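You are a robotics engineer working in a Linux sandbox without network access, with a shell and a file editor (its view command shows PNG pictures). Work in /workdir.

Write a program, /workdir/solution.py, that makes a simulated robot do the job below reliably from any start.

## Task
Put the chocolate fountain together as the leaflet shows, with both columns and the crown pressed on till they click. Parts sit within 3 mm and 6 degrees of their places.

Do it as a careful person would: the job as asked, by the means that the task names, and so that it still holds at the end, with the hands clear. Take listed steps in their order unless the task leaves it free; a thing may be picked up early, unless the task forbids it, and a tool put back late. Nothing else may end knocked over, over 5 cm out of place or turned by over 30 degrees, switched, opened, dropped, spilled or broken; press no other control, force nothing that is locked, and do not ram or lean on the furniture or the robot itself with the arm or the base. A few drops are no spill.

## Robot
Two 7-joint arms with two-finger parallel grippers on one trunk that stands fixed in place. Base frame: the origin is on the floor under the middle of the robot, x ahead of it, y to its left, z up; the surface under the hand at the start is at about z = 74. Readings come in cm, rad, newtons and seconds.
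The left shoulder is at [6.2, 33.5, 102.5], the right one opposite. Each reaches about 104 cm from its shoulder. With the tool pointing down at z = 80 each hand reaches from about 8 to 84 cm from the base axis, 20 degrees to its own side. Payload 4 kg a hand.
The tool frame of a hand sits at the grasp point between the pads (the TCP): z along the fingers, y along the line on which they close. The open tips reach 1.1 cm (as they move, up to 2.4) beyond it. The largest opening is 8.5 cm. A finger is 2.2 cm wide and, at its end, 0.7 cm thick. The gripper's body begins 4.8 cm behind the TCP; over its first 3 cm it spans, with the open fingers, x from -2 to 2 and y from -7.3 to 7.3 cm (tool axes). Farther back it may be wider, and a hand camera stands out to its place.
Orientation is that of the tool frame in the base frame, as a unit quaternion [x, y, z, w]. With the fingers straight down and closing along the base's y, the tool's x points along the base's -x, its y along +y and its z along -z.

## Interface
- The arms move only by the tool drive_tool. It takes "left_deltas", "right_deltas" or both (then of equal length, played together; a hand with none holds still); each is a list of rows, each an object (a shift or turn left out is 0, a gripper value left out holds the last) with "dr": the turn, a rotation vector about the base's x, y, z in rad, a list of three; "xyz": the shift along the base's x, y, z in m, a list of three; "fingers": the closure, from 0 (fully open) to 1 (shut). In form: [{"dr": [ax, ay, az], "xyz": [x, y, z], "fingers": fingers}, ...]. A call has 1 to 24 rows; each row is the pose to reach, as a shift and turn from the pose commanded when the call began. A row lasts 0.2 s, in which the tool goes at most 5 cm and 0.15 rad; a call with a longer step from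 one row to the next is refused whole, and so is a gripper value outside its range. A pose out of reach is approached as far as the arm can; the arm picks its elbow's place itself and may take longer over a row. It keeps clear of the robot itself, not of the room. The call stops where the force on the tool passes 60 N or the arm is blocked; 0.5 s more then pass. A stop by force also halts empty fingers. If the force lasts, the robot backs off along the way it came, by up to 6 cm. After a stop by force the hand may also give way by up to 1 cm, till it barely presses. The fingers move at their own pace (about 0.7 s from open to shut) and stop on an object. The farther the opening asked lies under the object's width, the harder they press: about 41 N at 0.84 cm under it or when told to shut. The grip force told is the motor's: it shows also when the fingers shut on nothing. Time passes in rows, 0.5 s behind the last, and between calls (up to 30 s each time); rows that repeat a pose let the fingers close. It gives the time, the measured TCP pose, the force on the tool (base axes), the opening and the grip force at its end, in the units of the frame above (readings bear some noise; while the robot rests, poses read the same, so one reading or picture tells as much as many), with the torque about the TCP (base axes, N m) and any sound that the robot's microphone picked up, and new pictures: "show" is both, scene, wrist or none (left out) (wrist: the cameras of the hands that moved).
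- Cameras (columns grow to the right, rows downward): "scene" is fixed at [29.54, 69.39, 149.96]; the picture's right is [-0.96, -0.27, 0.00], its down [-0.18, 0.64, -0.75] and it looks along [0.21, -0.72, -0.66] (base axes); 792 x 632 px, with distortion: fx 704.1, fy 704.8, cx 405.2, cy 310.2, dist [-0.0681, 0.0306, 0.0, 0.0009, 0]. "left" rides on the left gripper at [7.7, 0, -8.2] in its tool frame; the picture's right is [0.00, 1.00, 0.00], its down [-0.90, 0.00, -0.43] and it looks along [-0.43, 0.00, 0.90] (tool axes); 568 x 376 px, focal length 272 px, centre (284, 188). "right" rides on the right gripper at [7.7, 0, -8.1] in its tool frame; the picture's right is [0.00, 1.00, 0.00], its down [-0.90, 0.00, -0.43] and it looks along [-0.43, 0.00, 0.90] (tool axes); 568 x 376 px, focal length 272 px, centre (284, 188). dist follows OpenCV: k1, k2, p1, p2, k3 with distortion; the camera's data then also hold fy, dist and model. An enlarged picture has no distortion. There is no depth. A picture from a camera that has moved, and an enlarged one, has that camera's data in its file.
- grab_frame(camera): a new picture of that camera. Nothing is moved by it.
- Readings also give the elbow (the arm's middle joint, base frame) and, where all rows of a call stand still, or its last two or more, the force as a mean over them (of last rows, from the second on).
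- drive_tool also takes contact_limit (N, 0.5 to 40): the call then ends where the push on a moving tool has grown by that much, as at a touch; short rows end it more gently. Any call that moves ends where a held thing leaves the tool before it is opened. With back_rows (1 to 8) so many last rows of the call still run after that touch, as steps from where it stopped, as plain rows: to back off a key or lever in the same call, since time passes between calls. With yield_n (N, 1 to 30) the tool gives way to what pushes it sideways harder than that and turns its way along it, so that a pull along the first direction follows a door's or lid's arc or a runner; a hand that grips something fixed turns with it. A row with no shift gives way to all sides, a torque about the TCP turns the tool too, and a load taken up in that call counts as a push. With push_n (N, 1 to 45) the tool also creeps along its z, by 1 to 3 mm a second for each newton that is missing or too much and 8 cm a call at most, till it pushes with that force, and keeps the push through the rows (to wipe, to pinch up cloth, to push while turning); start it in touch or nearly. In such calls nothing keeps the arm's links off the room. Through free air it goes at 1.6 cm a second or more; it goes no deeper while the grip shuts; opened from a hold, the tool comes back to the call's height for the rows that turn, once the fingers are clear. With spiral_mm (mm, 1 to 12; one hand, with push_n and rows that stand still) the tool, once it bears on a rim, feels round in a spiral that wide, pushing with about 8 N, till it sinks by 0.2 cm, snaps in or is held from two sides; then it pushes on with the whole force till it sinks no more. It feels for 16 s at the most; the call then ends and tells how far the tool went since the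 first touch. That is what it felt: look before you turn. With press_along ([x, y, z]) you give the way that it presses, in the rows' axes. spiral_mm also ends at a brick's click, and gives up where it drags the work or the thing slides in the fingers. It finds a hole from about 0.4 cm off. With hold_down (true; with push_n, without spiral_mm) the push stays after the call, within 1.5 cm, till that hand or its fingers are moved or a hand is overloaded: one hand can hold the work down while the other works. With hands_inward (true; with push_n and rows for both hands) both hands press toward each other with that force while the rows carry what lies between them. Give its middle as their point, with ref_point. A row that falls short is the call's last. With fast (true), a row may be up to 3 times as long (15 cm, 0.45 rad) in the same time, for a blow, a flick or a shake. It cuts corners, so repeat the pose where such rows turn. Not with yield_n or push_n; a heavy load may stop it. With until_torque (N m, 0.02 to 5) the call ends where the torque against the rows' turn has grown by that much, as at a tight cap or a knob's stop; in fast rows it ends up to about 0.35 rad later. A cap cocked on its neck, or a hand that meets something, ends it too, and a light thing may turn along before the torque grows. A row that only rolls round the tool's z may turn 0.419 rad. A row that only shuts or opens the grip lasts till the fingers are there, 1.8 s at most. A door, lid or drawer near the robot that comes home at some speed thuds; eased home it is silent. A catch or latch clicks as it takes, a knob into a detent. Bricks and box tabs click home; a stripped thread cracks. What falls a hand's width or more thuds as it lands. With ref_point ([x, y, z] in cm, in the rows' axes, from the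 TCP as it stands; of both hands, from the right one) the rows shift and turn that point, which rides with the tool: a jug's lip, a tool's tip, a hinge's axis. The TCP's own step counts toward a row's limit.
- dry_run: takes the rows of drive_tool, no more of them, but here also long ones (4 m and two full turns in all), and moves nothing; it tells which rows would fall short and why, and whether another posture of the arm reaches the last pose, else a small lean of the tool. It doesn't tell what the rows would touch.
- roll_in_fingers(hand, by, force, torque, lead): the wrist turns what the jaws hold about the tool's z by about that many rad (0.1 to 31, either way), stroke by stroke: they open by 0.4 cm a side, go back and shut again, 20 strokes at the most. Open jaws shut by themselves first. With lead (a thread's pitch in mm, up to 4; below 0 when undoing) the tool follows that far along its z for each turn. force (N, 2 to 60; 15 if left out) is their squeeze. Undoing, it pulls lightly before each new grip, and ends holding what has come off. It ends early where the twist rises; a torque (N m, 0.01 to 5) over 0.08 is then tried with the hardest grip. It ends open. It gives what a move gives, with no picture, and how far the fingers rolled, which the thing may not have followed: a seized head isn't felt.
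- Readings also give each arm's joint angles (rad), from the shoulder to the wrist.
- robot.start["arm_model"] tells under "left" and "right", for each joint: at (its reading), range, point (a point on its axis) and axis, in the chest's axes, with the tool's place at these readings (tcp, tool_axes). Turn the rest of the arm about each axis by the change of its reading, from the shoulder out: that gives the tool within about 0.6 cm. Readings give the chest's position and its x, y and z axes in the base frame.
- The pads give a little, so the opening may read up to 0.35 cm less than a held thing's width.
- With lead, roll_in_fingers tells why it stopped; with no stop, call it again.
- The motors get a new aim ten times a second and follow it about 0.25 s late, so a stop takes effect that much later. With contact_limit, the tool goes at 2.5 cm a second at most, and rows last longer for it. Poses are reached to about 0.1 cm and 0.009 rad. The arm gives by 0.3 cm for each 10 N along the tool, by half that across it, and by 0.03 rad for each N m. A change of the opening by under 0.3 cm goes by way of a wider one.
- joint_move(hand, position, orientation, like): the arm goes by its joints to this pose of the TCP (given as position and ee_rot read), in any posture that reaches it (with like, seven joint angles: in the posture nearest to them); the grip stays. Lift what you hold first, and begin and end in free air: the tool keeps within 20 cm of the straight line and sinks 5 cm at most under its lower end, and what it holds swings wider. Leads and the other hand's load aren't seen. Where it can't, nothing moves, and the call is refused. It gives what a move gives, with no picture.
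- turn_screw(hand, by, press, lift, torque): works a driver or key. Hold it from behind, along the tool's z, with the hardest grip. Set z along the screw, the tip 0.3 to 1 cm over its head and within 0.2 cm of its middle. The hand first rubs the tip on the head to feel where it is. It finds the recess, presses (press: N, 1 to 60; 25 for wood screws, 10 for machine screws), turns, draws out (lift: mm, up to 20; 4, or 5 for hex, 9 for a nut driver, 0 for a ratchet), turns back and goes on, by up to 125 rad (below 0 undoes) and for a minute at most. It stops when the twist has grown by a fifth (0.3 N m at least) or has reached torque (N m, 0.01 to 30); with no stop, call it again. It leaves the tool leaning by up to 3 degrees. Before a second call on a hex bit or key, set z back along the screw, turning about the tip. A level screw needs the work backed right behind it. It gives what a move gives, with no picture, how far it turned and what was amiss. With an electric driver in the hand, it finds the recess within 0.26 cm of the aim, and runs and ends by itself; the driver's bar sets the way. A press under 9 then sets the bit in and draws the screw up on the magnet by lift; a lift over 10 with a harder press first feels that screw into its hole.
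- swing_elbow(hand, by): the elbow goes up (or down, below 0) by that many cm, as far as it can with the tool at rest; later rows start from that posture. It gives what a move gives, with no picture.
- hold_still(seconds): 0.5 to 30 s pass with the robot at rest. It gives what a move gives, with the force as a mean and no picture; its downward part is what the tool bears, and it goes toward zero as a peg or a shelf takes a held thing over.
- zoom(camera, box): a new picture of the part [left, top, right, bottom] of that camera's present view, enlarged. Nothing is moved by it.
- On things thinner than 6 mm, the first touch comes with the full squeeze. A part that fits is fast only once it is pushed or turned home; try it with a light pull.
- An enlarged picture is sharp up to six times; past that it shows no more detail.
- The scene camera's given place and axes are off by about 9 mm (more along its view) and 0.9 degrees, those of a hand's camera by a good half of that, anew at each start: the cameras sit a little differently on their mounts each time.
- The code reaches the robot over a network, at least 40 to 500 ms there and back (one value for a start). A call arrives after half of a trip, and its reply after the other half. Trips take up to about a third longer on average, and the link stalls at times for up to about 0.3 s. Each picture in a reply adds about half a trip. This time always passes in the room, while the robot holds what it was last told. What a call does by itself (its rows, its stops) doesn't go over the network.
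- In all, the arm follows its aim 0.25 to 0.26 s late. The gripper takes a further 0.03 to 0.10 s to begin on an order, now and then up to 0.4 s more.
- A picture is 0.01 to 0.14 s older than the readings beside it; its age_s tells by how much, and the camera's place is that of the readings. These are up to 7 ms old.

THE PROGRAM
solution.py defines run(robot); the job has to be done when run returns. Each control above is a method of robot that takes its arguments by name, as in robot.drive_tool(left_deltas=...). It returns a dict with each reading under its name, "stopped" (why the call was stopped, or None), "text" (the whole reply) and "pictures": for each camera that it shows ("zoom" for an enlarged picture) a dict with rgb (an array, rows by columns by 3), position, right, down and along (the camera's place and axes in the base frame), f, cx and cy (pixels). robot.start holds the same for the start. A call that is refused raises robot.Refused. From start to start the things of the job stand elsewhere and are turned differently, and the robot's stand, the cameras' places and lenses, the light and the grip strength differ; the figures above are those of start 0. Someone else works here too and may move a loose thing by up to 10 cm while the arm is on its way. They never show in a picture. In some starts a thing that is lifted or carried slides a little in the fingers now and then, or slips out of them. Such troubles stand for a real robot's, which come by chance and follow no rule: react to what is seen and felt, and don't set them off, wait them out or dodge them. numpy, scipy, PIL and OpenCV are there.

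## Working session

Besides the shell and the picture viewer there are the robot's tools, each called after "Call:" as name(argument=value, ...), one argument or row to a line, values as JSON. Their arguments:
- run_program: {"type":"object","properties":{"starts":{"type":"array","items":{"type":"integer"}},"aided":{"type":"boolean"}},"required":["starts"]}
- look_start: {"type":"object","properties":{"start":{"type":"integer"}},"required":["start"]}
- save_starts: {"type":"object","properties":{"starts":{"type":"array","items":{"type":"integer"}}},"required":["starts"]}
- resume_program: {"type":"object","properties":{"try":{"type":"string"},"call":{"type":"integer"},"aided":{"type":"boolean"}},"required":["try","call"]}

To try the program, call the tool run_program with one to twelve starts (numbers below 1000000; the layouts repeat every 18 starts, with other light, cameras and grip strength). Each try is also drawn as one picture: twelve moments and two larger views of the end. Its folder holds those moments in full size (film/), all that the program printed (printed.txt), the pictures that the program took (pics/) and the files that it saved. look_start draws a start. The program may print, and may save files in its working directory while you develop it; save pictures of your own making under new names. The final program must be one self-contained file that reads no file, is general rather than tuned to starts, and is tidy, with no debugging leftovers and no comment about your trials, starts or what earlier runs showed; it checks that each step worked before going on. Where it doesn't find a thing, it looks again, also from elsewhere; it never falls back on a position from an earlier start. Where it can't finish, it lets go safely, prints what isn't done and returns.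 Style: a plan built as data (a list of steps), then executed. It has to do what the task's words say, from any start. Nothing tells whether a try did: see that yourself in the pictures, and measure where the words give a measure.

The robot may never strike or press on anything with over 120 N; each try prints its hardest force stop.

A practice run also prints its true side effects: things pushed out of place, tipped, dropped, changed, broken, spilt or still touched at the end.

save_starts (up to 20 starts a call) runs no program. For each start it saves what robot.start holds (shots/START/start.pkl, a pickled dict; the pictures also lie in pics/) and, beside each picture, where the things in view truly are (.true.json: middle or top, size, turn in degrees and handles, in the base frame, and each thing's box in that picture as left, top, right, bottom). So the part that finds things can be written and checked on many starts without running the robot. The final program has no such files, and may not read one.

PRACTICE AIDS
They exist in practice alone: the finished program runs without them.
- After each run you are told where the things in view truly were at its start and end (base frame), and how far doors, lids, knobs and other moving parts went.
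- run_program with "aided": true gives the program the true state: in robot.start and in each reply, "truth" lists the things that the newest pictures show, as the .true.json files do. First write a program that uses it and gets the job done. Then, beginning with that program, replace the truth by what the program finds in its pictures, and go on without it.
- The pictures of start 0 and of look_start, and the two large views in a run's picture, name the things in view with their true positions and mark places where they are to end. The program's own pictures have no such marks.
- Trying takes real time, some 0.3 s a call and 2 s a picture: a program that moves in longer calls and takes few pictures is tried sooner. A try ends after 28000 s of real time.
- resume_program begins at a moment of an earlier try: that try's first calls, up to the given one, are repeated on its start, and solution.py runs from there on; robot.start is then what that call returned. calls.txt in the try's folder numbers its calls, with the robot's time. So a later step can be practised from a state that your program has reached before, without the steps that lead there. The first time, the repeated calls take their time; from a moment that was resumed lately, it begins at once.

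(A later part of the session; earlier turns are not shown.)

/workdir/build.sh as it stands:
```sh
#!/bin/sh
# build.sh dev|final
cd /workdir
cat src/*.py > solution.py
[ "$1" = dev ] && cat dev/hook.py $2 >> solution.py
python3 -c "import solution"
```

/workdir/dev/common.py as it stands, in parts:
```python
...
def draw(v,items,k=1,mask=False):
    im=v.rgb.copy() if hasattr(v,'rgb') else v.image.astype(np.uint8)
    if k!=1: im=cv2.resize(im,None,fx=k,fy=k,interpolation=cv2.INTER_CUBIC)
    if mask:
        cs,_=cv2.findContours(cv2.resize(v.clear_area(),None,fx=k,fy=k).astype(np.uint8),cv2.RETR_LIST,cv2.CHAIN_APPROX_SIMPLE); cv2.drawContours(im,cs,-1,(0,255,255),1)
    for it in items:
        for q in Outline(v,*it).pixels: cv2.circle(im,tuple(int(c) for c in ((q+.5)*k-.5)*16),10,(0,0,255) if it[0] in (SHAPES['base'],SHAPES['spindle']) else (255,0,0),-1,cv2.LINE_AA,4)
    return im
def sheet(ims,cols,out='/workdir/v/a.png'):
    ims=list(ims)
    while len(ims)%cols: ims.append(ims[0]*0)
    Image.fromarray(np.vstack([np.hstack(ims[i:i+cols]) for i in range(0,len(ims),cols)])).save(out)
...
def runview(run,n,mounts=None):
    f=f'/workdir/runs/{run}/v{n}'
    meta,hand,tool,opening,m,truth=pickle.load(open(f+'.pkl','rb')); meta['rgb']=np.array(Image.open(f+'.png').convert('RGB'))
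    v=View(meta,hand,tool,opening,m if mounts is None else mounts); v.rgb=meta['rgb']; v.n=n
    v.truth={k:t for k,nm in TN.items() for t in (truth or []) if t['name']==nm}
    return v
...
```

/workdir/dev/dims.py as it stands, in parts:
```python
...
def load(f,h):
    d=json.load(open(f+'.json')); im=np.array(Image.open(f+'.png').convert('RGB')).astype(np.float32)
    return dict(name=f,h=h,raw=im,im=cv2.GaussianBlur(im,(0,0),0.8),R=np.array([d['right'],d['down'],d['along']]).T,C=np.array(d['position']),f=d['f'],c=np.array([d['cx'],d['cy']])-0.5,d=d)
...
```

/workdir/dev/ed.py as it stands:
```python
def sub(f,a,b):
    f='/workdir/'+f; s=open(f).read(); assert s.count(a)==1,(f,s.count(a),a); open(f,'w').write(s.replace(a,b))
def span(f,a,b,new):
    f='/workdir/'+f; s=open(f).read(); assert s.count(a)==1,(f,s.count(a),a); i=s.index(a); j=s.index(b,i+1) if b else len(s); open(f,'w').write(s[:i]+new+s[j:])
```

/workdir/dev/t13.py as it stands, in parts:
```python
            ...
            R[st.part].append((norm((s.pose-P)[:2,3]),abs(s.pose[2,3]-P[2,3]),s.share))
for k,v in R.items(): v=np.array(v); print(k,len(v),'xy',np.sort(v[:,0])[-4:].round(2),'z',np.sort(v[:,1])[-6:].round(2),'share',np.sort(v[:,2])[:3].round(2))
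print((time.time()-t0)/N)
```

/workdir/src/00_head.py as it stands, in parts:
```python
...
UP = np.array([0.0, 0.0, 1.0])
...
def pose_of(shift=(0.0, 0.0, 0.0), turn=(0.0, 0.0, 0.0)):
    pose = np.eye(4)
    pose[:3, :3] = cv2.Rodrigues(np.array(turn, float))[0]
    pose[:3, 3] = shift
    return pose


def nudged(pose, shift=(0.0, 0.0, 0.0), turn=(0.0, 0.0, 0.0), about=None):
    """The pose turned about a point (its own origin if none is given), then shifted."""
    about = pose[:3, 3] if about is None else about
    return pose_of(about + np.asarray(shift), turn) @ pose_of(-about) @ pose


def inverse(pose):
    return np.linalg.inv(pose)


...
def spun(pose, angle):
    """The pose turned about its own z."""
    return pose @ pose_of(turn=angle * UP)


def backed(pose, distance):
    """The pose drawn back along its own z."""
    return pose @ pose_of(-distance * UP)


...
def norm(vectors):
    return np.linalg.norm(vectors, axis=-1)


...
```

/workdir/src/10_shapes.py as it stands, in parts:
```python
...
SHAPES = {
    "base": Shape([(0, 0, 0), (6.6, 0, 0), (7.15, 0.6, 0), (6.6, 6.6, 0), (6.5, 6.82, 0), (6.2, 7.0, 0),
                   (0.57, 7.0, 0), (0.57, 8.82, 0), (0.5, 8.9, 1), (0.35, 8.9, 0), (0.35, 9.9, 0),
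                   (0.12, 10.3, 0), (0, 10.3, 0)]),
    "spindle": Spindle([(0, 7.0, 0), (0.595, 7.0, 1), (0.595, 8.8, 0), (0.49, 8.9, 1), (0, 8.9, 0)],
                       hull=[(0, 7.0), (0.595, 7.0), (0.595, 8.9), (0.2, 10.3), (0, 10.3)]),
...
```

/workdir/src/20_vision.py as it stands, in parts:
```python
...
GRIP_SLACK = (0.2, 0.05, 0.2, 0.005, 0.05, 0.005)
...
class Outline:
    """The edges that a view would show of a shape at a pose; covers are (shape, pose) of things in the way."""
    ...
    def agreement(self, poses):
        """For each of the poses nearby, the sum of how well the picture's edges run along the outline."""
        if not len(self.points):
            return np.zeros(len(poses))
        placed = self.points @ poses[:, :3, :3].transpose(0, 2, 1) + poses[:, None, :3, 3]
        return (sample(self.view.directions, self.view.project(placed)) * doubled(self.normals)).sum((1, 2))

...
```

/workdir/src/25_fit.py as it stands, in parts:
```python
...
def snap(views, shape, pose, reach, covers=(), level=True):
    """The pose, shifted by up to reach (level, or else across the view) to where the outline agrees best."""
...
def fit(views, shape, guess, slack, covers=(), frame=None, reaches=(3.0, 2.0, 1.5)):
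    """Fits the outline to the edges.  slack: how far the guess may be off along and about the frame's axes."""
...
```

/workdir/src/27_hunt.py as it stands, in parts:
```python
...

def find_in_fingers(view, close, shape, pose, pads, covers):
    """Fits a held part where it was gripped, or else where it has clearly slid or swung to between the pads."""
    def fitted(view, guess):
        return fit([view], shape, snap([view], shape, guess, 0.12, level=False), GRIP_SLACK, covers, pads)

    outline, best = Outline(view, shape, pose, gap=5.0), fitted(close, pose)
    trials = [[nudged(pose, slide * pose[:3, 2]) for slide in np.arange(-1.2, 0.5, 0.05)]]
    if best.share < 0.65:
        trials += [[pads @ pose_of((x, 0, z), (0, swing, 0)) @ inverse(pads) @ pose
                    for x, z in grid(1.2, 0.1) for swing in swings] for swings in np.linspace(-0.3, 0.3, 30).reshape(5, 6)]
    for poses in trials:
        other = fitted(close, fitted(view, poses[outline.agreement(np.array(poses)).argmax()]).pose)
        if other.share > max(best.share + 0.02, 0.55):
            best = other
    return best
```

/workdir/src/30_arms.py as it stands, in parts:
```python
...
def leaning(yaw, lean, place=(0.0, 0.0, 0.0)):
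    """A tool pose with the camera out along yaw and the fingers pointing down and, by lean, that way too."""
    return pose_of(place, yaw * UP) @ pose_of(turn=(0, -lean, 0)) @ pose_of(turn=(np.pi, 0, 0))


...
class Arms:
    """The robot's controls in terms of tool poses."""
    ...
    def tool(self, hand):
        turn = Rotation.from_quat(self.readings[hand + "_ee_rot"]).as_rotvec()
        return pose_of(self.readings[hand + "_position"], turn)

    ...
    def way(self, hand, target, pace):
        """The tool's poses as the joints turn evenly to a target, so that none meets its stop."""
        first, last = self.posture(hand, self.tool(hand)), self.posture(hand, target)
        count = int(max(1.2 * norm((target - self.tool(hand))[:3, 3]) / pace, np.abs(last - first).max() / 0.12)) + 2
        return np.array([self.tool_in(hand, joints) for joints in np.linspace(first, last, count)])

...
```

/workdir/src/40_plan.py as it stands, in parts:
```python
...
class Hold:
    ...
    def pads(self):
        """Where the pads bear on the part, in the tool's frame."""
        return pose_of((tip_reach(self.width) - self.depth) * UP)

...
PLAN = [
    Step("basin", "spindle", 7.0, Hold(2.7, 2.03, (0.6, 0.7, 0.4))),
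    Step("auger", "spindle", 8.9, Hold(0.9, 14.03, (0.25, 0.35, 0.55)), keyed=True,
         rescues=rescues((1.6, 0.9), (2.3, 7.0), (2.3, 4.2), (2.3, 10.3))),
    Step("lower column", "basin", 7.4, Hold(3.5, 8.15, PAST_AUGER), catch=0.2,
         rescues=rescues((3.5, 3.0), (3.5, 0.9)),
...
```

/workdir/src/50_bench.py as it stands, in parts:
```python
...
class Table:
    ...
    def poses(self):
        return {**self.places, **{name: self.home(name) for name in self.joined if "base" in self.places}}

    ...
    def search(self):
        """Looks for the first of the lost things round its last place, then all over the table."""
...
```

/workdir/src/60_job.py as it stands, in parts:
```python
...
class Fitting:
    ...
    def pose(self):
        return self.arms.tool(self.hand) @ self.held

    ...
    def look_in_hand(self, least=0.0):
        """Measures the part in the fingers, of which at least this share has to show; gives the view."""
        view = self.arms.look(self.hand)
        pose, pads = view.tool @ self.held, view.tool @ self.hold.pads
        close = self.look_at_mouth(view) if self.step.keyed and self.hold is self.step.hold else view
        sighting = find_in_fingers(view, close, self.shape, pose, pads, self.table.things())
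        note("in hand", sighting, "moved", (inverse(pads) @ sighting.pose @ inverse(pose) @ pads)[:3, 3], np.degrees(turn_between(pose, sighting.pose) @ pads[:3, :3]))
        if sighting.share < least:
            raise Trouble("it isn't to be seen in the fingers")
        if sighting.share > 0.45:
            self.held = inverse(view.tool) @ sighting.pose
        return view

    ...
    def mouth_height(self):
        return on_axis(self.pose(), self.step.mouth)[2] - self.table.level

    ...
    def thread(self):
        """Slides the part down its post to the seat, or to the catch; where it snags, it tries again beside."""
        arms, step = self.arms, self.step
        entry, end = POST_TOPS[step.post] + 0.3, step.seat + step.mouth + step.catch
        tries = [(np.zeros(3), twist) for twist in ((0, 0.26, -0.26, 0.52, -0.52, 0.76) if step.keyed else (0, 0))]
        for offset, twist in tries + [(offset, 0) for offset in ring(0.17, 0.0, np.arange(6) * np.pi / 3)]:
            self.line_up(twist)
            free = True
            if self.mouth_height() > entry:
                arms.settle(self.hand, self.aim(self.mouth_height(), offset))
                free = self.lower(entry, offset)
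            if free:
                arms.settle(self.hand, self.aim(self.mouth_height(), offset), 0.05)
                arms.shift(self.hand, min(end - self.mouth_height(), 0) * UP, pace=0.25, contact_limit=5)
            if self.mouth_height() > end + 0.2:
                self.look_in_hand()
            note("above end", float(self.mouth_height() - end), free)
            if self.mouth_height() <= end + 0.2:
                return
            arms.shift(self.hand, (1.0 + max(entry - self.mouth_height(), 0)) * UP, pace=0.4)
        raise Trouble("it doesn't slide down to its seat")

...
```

View /workdir/start0/pics/000_scene.png

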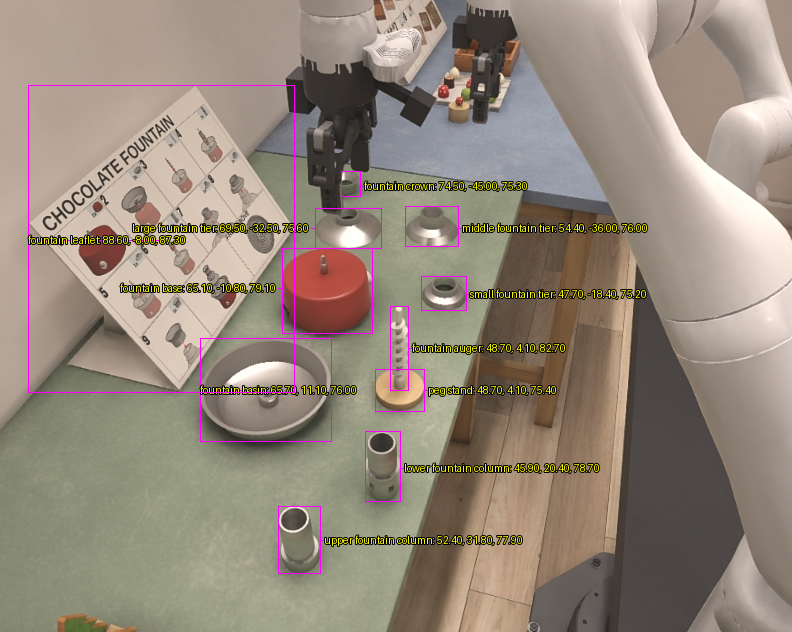

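```bash
cd /workdir && cat > dev/t14.py <<'E'
exec(open('/workdir/dev/common.py').read())
class R: start=pickle.load(open(sorted(glob.glob('/workdir/shots/*/start.pkl'))[0],'rb'))
a=Arms(R); T=leaning(2.5,0.5,(60,10,90)); w=a.way('left',T,3); print(abs(w[-1]-T).max(),abs(w[0]-a.tool('left')).max(),abs(a.way('right',T,3)[-1]-T).max(),abs(a.way('right',T,3)[0]-a.tool('right')).max())
import re,time
dice=np.random.default_rng(0)
ims=[]
for d in sorted(glob.glob('/workdir/runs/029_*')+glob.glob('/workdir/runs/030_start1[045]')+glob.glob('/workdir/runs/023_start1[4567]')):
    r=os.path.basename(d); g=z=None
    for l in open(d+'/log.txt'):
        if l.startswith('> run'): st=[s for s in PLAN if s.part==l[6:].strip()][0]
        if m:=re.search(r'grab v(\d+)',l): g=int(m[1])
        if m:=re.search(r'zoom v(\d+)',l): z=int(m[1])
        m=re.search(r'in hand <\[(.*?)\]y(.*?)t(.*?) ',l)
        if m and st.keyed:
            print(r,g,z,l.strip()[:150])
            if len(ims)<6 and z==g+1:
                P=pose_of(np.array(m[1].split(),float),np.radians(float(m[2]))*UP); v=runview(r,g); c=runview(r,z)
                ims+=[draw(v,[(SHAPES['auger'],P)]),draw(c,[(SHAPES['auger'],P)])]
sheet(ims,2)
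E
python3 dev/t14.py
```

```text
1.0762136138840503 7.105427357601002e-15 2.3247361524558414 1.4210854715202004e-14
023_start14 29 30 in hand <[44.45  9.99 78.02]y-73.1t0.3 541/613=0.87> moved [ 0.11 -0.03 -0.11] [-0.05 -0.47 -0.04]
023_start14 31 32 in hand <[58.95  1.47 87.29]y-50.9t0.5 523/612=0.84> moved [-0.08  0.    0.19] [-0.14  0.12 -0.06]
023_start14 34 35 in hand <[61.68  1.17 85.9 ]y-50.9t0.6 534/619=0.85> moved [-0.02  0.01 -0.06] [0.12 0.19 0.01]
023_start15 29 30 in hand <[38.38 12.08 77.73]y-106.5t0.2 534/637=0.83> moved [-0.05  0.04  0.04] [ 0.29 -0.02  0.1 ]
023_start15 31 32 in hand <[54.24  3.69 87.42]y-62.4t0.1 537/621=0.85> moved [-0.04 -0.05 -0.07] [-0.02  0.07  0.05]
023_start15 34 35 in hand <[57.06  3.78 85.62]y-62.6t0.1 532/617=0.85> moved [0.   0.03 0.1 ] [-0.02 -0.25  0.03]
023_start16 29 30 in hand <[48.71 23.25 77.84]y-92.2t0.3 541/621=0.86> moved [0.05 0.04 0.04] [ 0.26 -0.24 -0.01]
023_start16 31 32 in hand <[63.7  14.31 87.7 ]y-115.1t0.3 542/644=0.83> moved [-0.04 -0.05  0.01] [-0.1  -0.02 -0.06]
023_start16 34 35 in hand <[66.14 13.5  85.64]y-115.0t0.3 529/629=0.83> moved [-0.01  0.03  0.07] [-0.02  0.03 -0.06]
023_start17 29 30 in hand <[50.67  6.52 77.91]y-89.4t0.2 551/638=0.85> moved [-0.01 -0.04 -0.  ] [-0.21 -0.1  -0.04]
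023_start17 31 32 in hand <[64.08 -9.13 87.67]y-59.2t0.3 560/646=0.86> moved [ 0.04  0.03 -0.02] [0.02 0.04 0.05]
023_start17 34 35 in hand <[66.01 -7.78 85.86]y-59.2t0.4 539/638=0.83> moved [-0.04 -0.02 -0.01] [0.11 0.01 0.05]
029_start10 33 34 in hand <[44.65  3.63 77.9 ]y-96.3t0.1 541/652=0.82> moved [-0.02 -0.    0.1 ] [-0.11 -0.19  0.  ]
029_start10 35 36 in hand <[55.66 -1.05 87.4 ]y-87.1t0.4 542/649=0.82> moved [ 0.01 -0.05  0.04] [ 0.06 -0.19  0.04]
029_start10 38 39 in hand <[58.22 -2.08 85.71]y-87.1t0.3 527/658=0.79> moved [-0.05  0.06  0.09] [ 0.03  0.07 -0.03]
029_start23 33 34 in hand <[65.18 26.47 77.83]y-80.4t0.1 563/635=0.88> moved [-0.04 -0.04  0.08] [-0.06 -0.12  0.02]
029_start23 35 36 in hand <[63.26 -0.63 87.69]y-72.2t0.3 523/632=0.82> moved [ 0.07  0.08 -0.08] [-0.14 -0.14 -0.03]
029_start23 38 39 in hand <[65.5  -1.18 85.72]y-72.2t0.3 489/641=0.75> moved [-0.06 -0.07  0.09] [0.02 0.11 0.03]
030_start10 53 54 in hand <[44.54  3.53 77.78]y-93.7t0.2 546/639=0.84> moved [-0.17  0.08  0.07] [ 0.14 -0.12  0.06]
030_start10 103 99 in hand <[52.76 -0.09 84.67]y35.0t75.4 291/432=0.66> moved [-0.16  0.    0.01] [ 0.02 -0.04  0.11]
030_start10 104 99 in hand <[ 50.02 -39.62  84.23]y-33.0t18.4 296/435=0.67> moved [-0.01 -0.02 -0.03] [ 0.02 -0.06  0.09]
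030_start10 106 107 in hand <[ 49.93 -39.57  84.23]y-33.1t18.3 451/585=0.76> moved [-0.05 -0.09  0.02] [ 0.08 -0.06  0.05]
030_start10 108 109 in hand <[55.78 -1.25 87.64]y-87.3t0.2 451/595=0.75> moved [ 0.08 -0.   -0.06] [-0.04 -0.08 -0.02]
030_start10 111 112 in hand <[58.12 -1.98 85.8 ]y-87.3t0.3 456/600=0.75> moved [ 0.01  0.02 -0.01] [-0.01  0.05  0.03]
030_start10 114 115 in hand <[58.23 -1.93 84.04]y-87.3t0.1 429/576=0.73> moved [ 0.07  0.01 -0.14] [-0.07 -0.45 -0.02]
030_start10 116 117 in hand <[58.19 -1.94 85.52]y-87.3t0.1 438/567=0.76> moved [-0.11  0.02  0.11] [-0.08  0.15 -0.03]
030_start10 118 119 in hand <[58.24 -1.94 85.34]y-72.4t0.3 447/573=0.77> moved [-0.03 -0.03  0.04] [0.12 0.1  0.03]
030_start10 121 122 in hand <[58.2  -1.94 83.75]y-72.4t0.2 426/563=0.75> moved [0.01 0.04 0.02] [-0.2  -0.38 -0.03]
030_start10 123 124 in hand <[58.1  -2.03 85.53]y-72.5t0.1 420/583=0.71> moved [-0.05 -0.07  0.03] [0.1  0.41 0.01]
030_start10 125 126 in hand <[58.16 -1.93 85.64]y-102.1t0.4 480/585=0.81> moved [ 0.05  0.04 -0.01] [0.06 0.05 0.05]
030_start10 128 129 in hand <[58.26 -1.92 83.91]y-102.0t0.1 481/572=0.83> moved [ 0.06  0.   -0.07] [-0.28 -0.38 -0.08]
030_start10 130 131 in hand <[58.1  -1.94 85.53]y-102.1t0.2 468/583=0.79> moved [-0.04 -0.01  0.06] [0.04 0.16 0.02]
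030_start10 132 133 in hand <[58.04 -1.95 85.54]y-57.3t0.4 406/566=0.71> moved [-0.08 -0.   -0.05] [-0.12  0.08  0.  ]
030_start10 151 152 in hand <[58.19 -1.94 82.9 ]y-89.7t0.4 497/631=0.78> moved [-0.03 -0.03  0.03] [-0.17 -0.1  -0.03]
030_start10 153 154 in hand <[58.17 -1.92 82.89]y-87.2t0.1 483/635=0.75> moved [-0.   -0.   -0.01] [ 0.03 -0.03 -0.01]
030_start14 33 34 in hand <[44.4   9.78 77.9 ]y-73.8t0.4 537/606=0.87> moved [ 0.14 -0.04 -0.15] [-0.19 -0.38 -0.09]
030_start14 85 86 in hand <[58.86 -2.7  84.88]y143.2t76.0 77/163=0.45> moved [-1.07 -0.04  0.1 ] [  0.11 -21.49   0.06]
030_start14 87 88 in hand <[59.03  2.14 87.61]y129.1t0.2 191/405=0.46> moved [-0.04  0.1   0.04] [-0.19  0.12 -0.12]
030_start14 90 91 in hand <[61.57  1.07 86.01]y128.9t0.2 158/376=0.41> moved [ 0.06 -0.05 -0.04] [ 0.06 -0.02  0.03]
030_start15 33 34 in hand <[38.49 11.99 77.91]y-107.3t0.0 555/638=0.86> moved [-0.06  0.01  0.11] [-0.01 -0.19  0.05]
030_start15 56 52 in hand <[46.13  6.36 77.71]y-2.2t93.1 184/275=0.65> moved [-0.02  0.08  0.14] [-0.25  2.51  0.83]
030_start15 57 52 in hand <[50.49 28.2  87.57]y127.3t33.0 200/270=0.72> moved [ 0.03 -0.04  0.18] [-0.08  0.7   0.36]
030_start15 59 60 in hand <[50.36 28.09 87.61]y127.0t32.5 531/593=0.88> moved [ 0.12  0.06 -0.07] [ 0.37 -0.27  0.26]
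030_start15 61 62 in hand <[54.36  3.09 87.52]y27.5t0.5 533/619=0.85> moved [0.04 0.13 0.01] [-0.07 -0.27  0.03]
030_start15 64 65 in hand <[56.88  3.88 85.65]y27.6t0.5 487/620=0.78> moved [-0.08 -0.07  0.02] [ 0.07  0.11 -0.04]
030_start15 83 84 in hand <[56.92  3.88 82.81]y17.9t0.4 537/639=0.83> moved [0.01 0.05 0.  ] [ 0.22 -0.35  0.05]
030_start15 85 86 in hand <[56.91  3.9  82.88]y27.7t0.1 564/647=0.86> moved [-0.02  0.02  0.07] [-0.41  0.11 -0.15]
```

View /workdir/v/a.png

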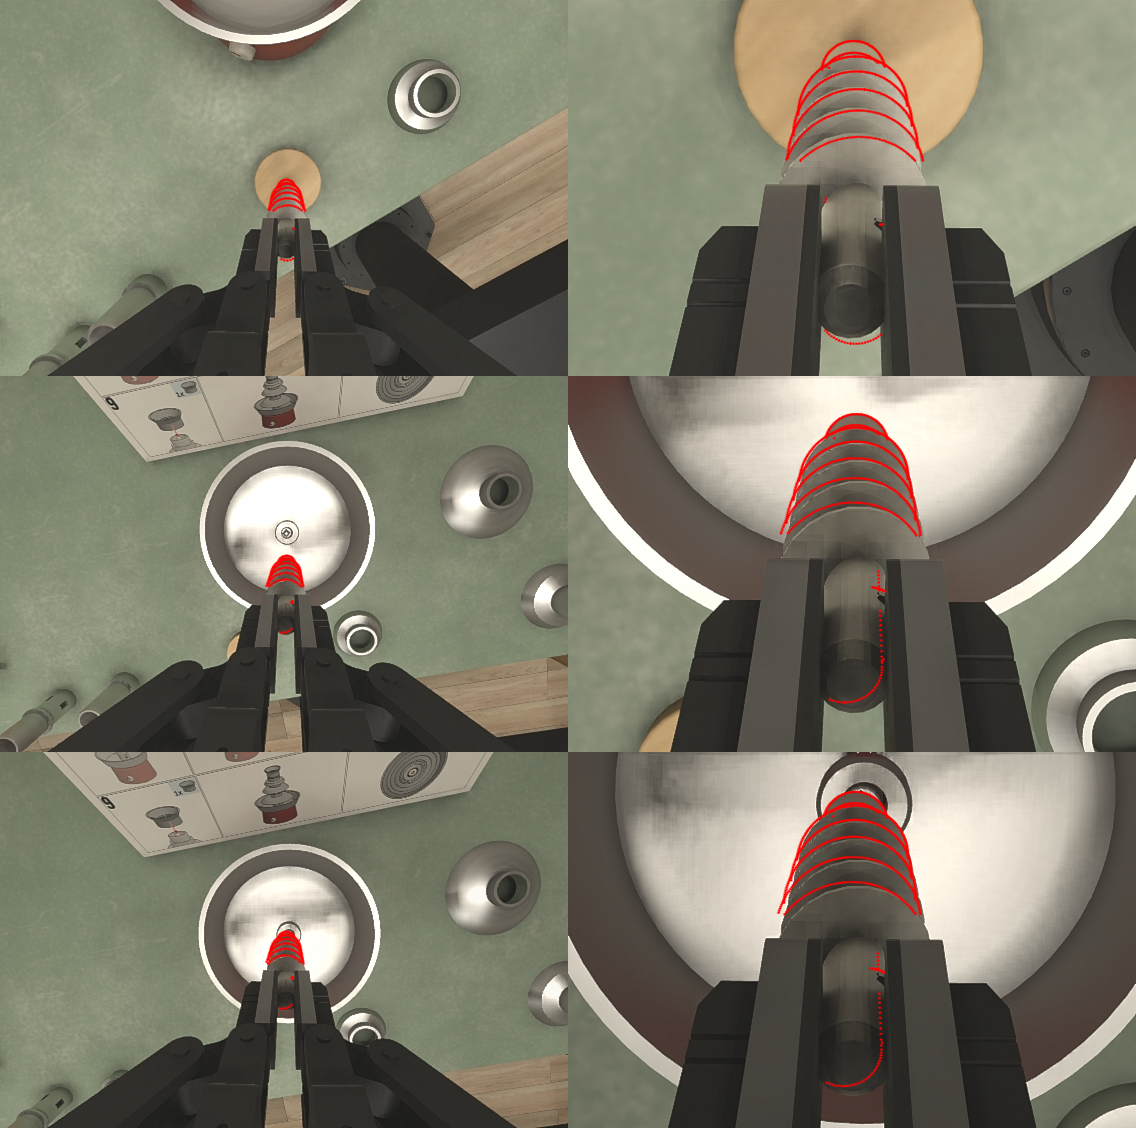

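```bash
cd /workdir && cat > dev/t15.py <<'E'
exec(open('/workdir/dev/common.py').read())
sheet([runview('030_start14',n).rgb for n in (84,85,86,87,88,91)],2)
E
python3 dev/t15.py; grep -n -B22 -A3 "77/163" runs/030_start14/log.txt | cut -c1-220
```

```text
376-    #228 drive l [  0.02  -0.01 -14.  ] {contact_limit:6} -> [66.71 17.25 97.  ]y4.4t105.9 F [ 0.   0.7 -0.7] w 8.510 g 0
377-    #229 grab v82
378-    confirm base <[61.64  1.01 74.03]y39.1t0.0 383/497=0.76>
379-    confirm middle tier <[ 44.86 -35.44  74.03]y0.0t0.0 69/91=0.70>
380-    confirm crown <[ 59.17 -42.51  74.03]y0.0t0.0 30/58=0.45>
381-    #230 drive l []  -> [66.7  17.24 97.03]y4.4t105.9 F [0.3 0.1 0.3] w 2.740 g 0
382-    #231 drive l [-0.01  0.12 -8.74] {contact_limit:6} -> [66.85 17.45 88.28]y4.4t105.9 F [ 0.6  0.1 -0.4] w 2.740 g 0
383-    #232 grab v83
384-    confirm base <[61.6   1.01 74.  ]y39.1t0.0 342/465=0.72>
385-    confirm auger <[64.87 -4.34 82.11]y163.0t74.1 49/77=0.58>
386-    > close_in left [64.87 -4.34 82.11]y163.0t74.1 [ 0.32  0.16 15.45]y-153.7t165.7
387-      #233 drive l [ 0.26 -6.82 -1.84] {contact_limit:6} -> [66.91 10.59 86.34]y4.4t105.9 F [-0.4  0.3  0.1] w 2.740 g 0
388-      #234 drive l [ 0.18 -0.2   0.01] {contact_limit:10} -> [67.12 10.35 86.5 ]y4.4t105.9 F [ 0.3 -1.1 -1. ] w 2.740 g 0
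389-      #235 drive l [ 0.01 -0.01 -0.12] {contact_limit:10} -> [67.14 10.39 86.29]y4.4t105.9 F [ 0.1 -0.3  0.4] w 2.740 g 0
390-      #236 grab v84
391-      between <[64.84 -4.32 82.13]y163.0t74.1 66/121=0.51> [-0.02  0.03  0.01]
392-  > take_hold
393-    #237 drive l []  -> [67.17 10.45 86.37]y4.4t105.9 F [1.  1.8 2.3] w 0.890 g 34
394-  > lift
395-    #238 drive l [0.  0.  2.5]  -> [67.16 10.46 88.78]y4.4t106.0 F [-0.2  0.1  1.2] w 0.890 g 35 q [-0.15  1.13 -0.07  1.28 -1.31  1.35  0.84]
396-    #239 grab v85
397-    #240 zoom v86
398:    in hand <[58.86 -2.7  84.88]y143.2t76.0 77/163=0.45> moved [-1.07 -0.04  0.1 ] [  0.11 -21.49   0.06]
399-  > carry
400-    #241 drive l [0.   0.   3.42]  -> [67.27 10.25 92.17]y4.4t106.0 F [-0.6  0.9 -0.6] w 0.890 g 34
401-    #242 drive l [-5.64 -5.56 10.08]  -> [ 61.53   5.04 102.41]y-12.7t161.1 F [0.1 0.1 0.2] w 0.890 g 35 q [ 0.55  0.6   0.36  1.18 -0.48  1.2   0.11]
```

View /workdir/v/a.png

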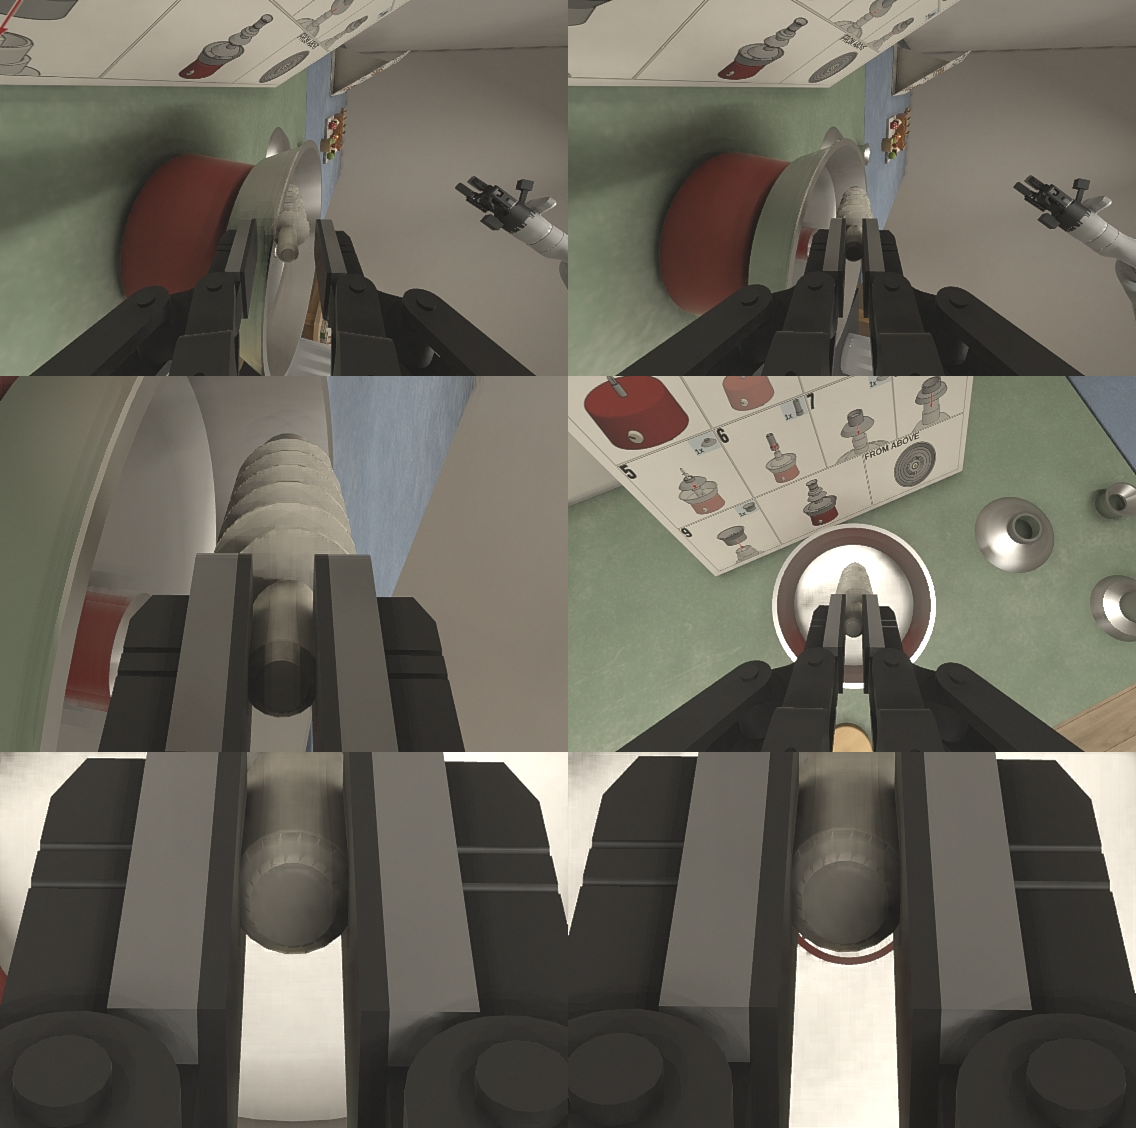

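```bash
cd /workdir && python3 - <<'E'
exec(open('dev/ed.py').read())
span('src/27_hunt.py','def find_in_fingers(',None,'''def find_in_fingers(view, close, shape, pose, pads, covers):
    """Fits a held part where it was gripped, or else where it has clearly slid or swung to between the pads."""
    def fitted(view, guess):
        return fit([view], shape, snap([view], shape, guess, 0.12, level=False), GRIP_SLACK, covers, pads)

    dice, outline, unmoved = np.random.default_rng(0), Outline(view, shape, pose), fitted(close, pose)
    motions = np.array([pads @ pose_of((x, 0, z), (0, swing, 0)) @ inverse(pads)
                        for x, z, swing in dice.standard_t(3, (1500, 3)) * (0.15, 0.08, 0.04)])
    trials = [motions @ backed(pose, slide) for slide in np.arange(-0.3, 1.3, 0.25)]
    moved = max((fitted(close, fitted(view, poses[outline.agreement(poses).argmax()]).pose) for poses in trials),
                key=lambda sighting: sighting.evidence)
    return moved if moved.share > 0.55 and moved.evidence > unmoved.evidence + 0.03 * unmoved.in_view else unmoved
''')
E
sed -i 's/np.sort(v\[:,0\])\[-4:\]/np.sort(v[:,0])[-6:]/' dev/t13.py; python3 dev/t13.py
```

```text
basin 3 xy [0. 0. 0.] z [0. 0. 0.] share [0.89 0.9  0.93]
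auger 33 xy [0.03 0.12 0.13 0.15 0.16 1.  ] z [0.18 0.22 0.57 0.58 0.76 1.26] share [0.54 0.55 0.58]
large tier 8 xy [0.   0.   0.   0.   0.   0.01] z [0.   0.   0.   0.   0.01 0.01] share [0.7  0.7  0.72]
upper column 9 xy [0.   0.   0.   0.01 0.01 0.01] z [0.01 0.01 0.01 0.01 0.01 0.02] share [0.69 0.72 0.72]
crown 4 xy [0.   0.01 0.01 0.01] z [0.   0.   0.   0.01] share [0.74 0.79 0.81]
lower column 4 xy [0.   0.   0.01 0.01] z [0.   0.   0.01 0.16] share [0.76 0.81 0.82]
middle tier 2 xy [0.   0.01] z [0.01 0.01] share [0.77 0.89]
small tier 4 xy [0.   0.   0.   0.01] z [0. 0. 0. 0.] share [0.72 0.77 0.82]
0.6855489602729455
```

```bash
cd /workdir && cat > dev/t16.py <<'E'
exec(open('/workdir/dev/common.py').read())
import re,time
dice=np.random.default_rng(0); R=[]; ims=[]
for d in sorted(glob.glob('/workdir/runs/029_*')+glob.glob('/workdir/runs/030_start1[05]')+glob.glob('/workdir/runs/023_start*')):
    r=os.path.basename(d); g=z=None
    for l in open(d+'/log.txt'):
        if l.startswith('> run'): st=[s for s in PLAN if s.part==l[6:].strip()][0]
        if m:=re.search(r'grab v(\d+)',l): g=int(m[1])
        if m:=re.search(r'zoom v(\d+)',l): z=int(m[1])
        m=re.search(r'in hand <\[(.*?)\]y(.*?)t(.*?) ',l)
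        if m and float(m[3])<0.5 and st.keyed and z==g+1:
            P=pose_of(np.array(m[1].split(),float),np.radians(float(m[2]))*UP); v=runview(r,g); c=runview(r,z)
            pads=v.tool@st.hold.pads; S=fit([c],SHAPES['auger'],snap([c],SHAPES['auger'],P,.15,level=False),(.05,.05,.05,.01,.01,0)); P=S.pose
            G=pads@pose_of(turn=(0,dice.normal(0,.025),0))@inverse(pads)@nudged(spun(P,dice.normal(0,.25)),dice.uniform(0.2,.8)*UP)
            s=find_in_fingers(v,c,SHAPES[st.part],G,pads,[]); s0=find_in_fingers(v,c,SHAPES[st.part],P,pads,[])
            e=(norm((s.pose-P)[:2,3]),s.pose[2,3]-P[2,3],s.share,s.in_view,S.share,S.in_view,norm((s0.pose-P)[:2,3]),s0.pose[2,3]-P[2,3],G[2,3]-P[2,3]); R.append(e)
            if e[0]>.08 or abs(e[1])>.25 or abs(e[7])>.15: print(r,g,np.round(e,2)); ims.append(draw(c,[(SHAPES['auger'],s.pose)]))
R=np.array(R); print(len(R),np.median(abs(R),0)); sheet(ims[:6],3)
E
python3 dev/t16.py
```

```text
023_start10 31 [  0.04   0.27   0.84 662.     0.78 646.     0.    -0.01   0.75]
023_start15 29 [  0.05   0.28   0.85 646.     0.84 634.     0.03  -0.13   0.59]
023_start16 34 [  0.04   0.3    0.82 638.     0.83 630.     0.    -0.     0.76]
023_start29 31 [  0.04   0.29   0.8  688.     0.76 684.     0.    -0.     0.77]
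029_start10 33 [  0.03   0.24   0.82 660.     0.82 650.     0.02   0.16   0.63]
030_start10 53 [  0.02   0.09   0.87 611.     0.84 638.     0.02   0.16   0.36]
030_start10 108 [  0.22   1.01   0.48 526.     0.75 595.     0.    -0.     0.76]
030_start10 111 [  0.15   0.64   0.53 546.     0.75 601.     0.     0.     0.57]
030_start10 114 [  0.09  -0.29   0.59 594.     0.73 578.     0.    -0.     0.21]
030_start10 118 [  0.18   0.47   0.52 519.     0.77 572.     0.    -0.01   0.24]
030_start10 121 [  0.14   0.59   0.51 524.     0.75 558.     0.     0.     0.78]
030_start10 123 [  0.23  -0.4    0.57 612.     0.73 582.     0.     0.01   0.35]
030_start10 130 [  0.3    0.46   0.49 559.     0.8  584.     0.     0.     0.38]
030_start10 151 [  0.14   0.09   0.59 641.     0.82 632.     0.     0.     0.53]
030_start10 153 [  0.69   0.3    0.46 591.     0.76 636.     0.01   0.03   0.32]
51 [  0.02    0.122   0.822 631.      0.826 635.      0.001   0.005   0.532]
```

View /workdir/v/a.png

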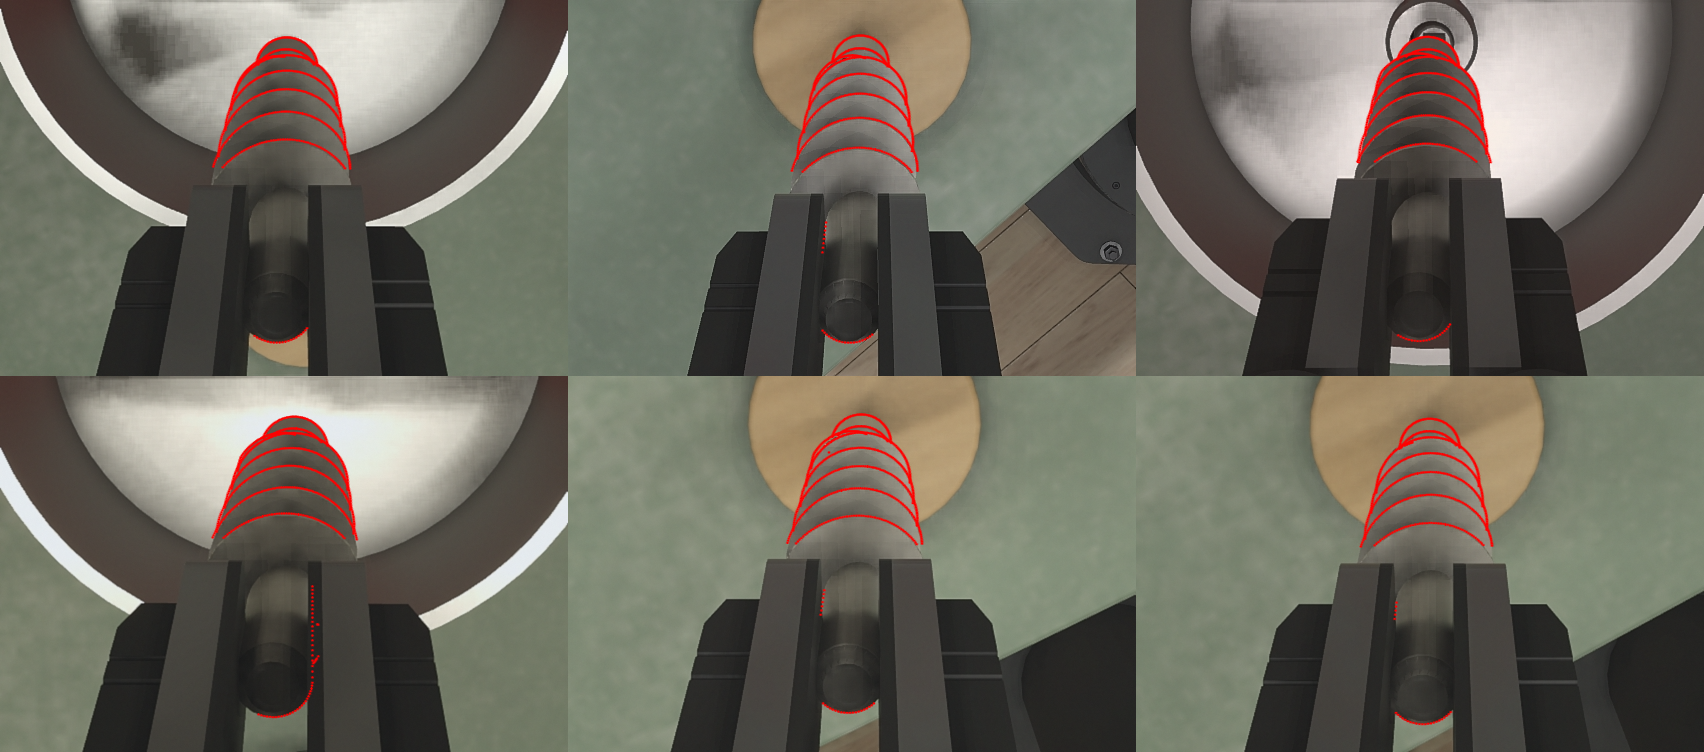

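```bash
cd /workdir && python3 - <<'E'
exec(open('dev/ed.py').read())
span('src/27_hunt.py','def find_in_fingers(',None,'''def find_in_fingers(view, shape, pose, pads, covers):
    """Fits a held part where it was gripped, or else where it has clearly slid or swung to between the pads."""
    def fitted(guess):
        return fit([view], shape, snap([view], shape, guess, 0.12, level=False), GRIP_SLACK, covers, pads)

    dice, outline, unmoved = np.random.default_rng(0), Outline(view, shape, pose, gap=5.0), fitted(pose)
    motions = pads @ np.array([pose_of(shift, (0, swing, 0)) for *shift, swing in
                               dice.standard_t(3, (4000, 4)) * (0.15, 0.03, 0.08, 0.04)]) @ inverse(pads)
    trials = [motions @ backed(pose, slide) for slide in np.arange(-0.3, 1.3, 0.2)]
    moved = max((fitted(poses[outline.agreement(poses).argmax()]) for poses in trials),
                key=lambda sighting: sighting.evidence)
    return moved if moved.share > 0.55 and moved.evidence > unmoved.evidence + 0.03 * unmoved.in_view else unmoved
''')
sub('src/60_job.py','find_in_fingers(view, close, self.shape','find_in_fingers(close, self.shape')
E
sed -i 's/find_in_fingers(v,c,/find_in_fingers(c,/g' dev/t13.py dev/t16.py; python3 dev/t16.py & python3 dev/t13.py > /tmp/o13; wait; cat /tmp/o13
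```

```text
023_start10 29 [  0.02   0.18   0.9  654.     0.86 644.     0.02   0.16   0.22]
023_start10 31 [  0.04   0.26   0.84 662.     0.78 646.     0.    -0.01   0.75]
023_start17 34 [  0.     0.04   0.79 641.     0.82 638.     0.04   0.24   0.57]
023_start29 31 [  0.04   0.3    0.79 693.     0.76 684.     0.04   0.28   0.77]
029_start10 33 [  0.03   0.25   0.82 660.     0.82 650.     0.02   0.16   0.63]
029_start10 35 [  0.03   0.2    0.85 647.     0.84 651.     0.04   0.25   0.64]
030_start10 53 [  0.02   0.09   0.88 611.     0.84 638.     0.02   0.16   0.36]
51 [  0.018   0.11    0.825 635.      0.826 635.      0.001   0.005   0.532]
basin 3 xy [0. 0. 0.] z [0. 0. 0.] share [0.89 0.9  0.93]
auger 33 xy [0.03 0.03 0.03 0.03 0.03 0.06] z [0.14 0.19 0.19 0.22 0.25 0.35] share [0.72 0.74 0.75]
large tier 8 xy [0.   0.   0.   0.   0.01 0.01] z [0.   0.   0.   0.   0.   0.01] share [0.7  0.7  0.72]
upper column 9 xy [0.   0.   0.01 0.01 0.01 0.01] z [0.01 0.01 0.01 0.01 0.02 0.04] share [0.69 0.72 0.73]
crown 4 xy [0.   0.   0.01 0.02] z [0. 0. 0. 0.] share [0.76 0.79 0.81]
lower column 4 xy [0.01 0.01 0.01 0.01] z [0.   0.   0.01 0.16] share [0.76 0.82 0.82]
middle tier 2 xy [0.   0.01] z [0.01 0.01] share [0.77 0.89]
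small tier 4 xy [0.   0.   0.   0.01] z [0. 0. 0. 0.] share [0.72 0.78 0.82]
0.9495674318342067
```

```bash
cd /workdir && python3 - <<'E'
exec(open('dev/ed.py').read())
f='src/60_job.py'
sub(f,'''step.seat + step.mouth + step.catch
''','''step.seat + step.mouth + step.catch
        low_enough = end + (0.5 if step.keyed else 0.2)
''')
sub(f,'if self.mouth_height() > end + 0.2:','if self.mouth_height() > low_enough:')
sub(f,'if self.mouth_height() <= end + 0.2:','if self.mouth_height() <= low_enough:')
E
./build.sh dev
```

```text
(no output)
```

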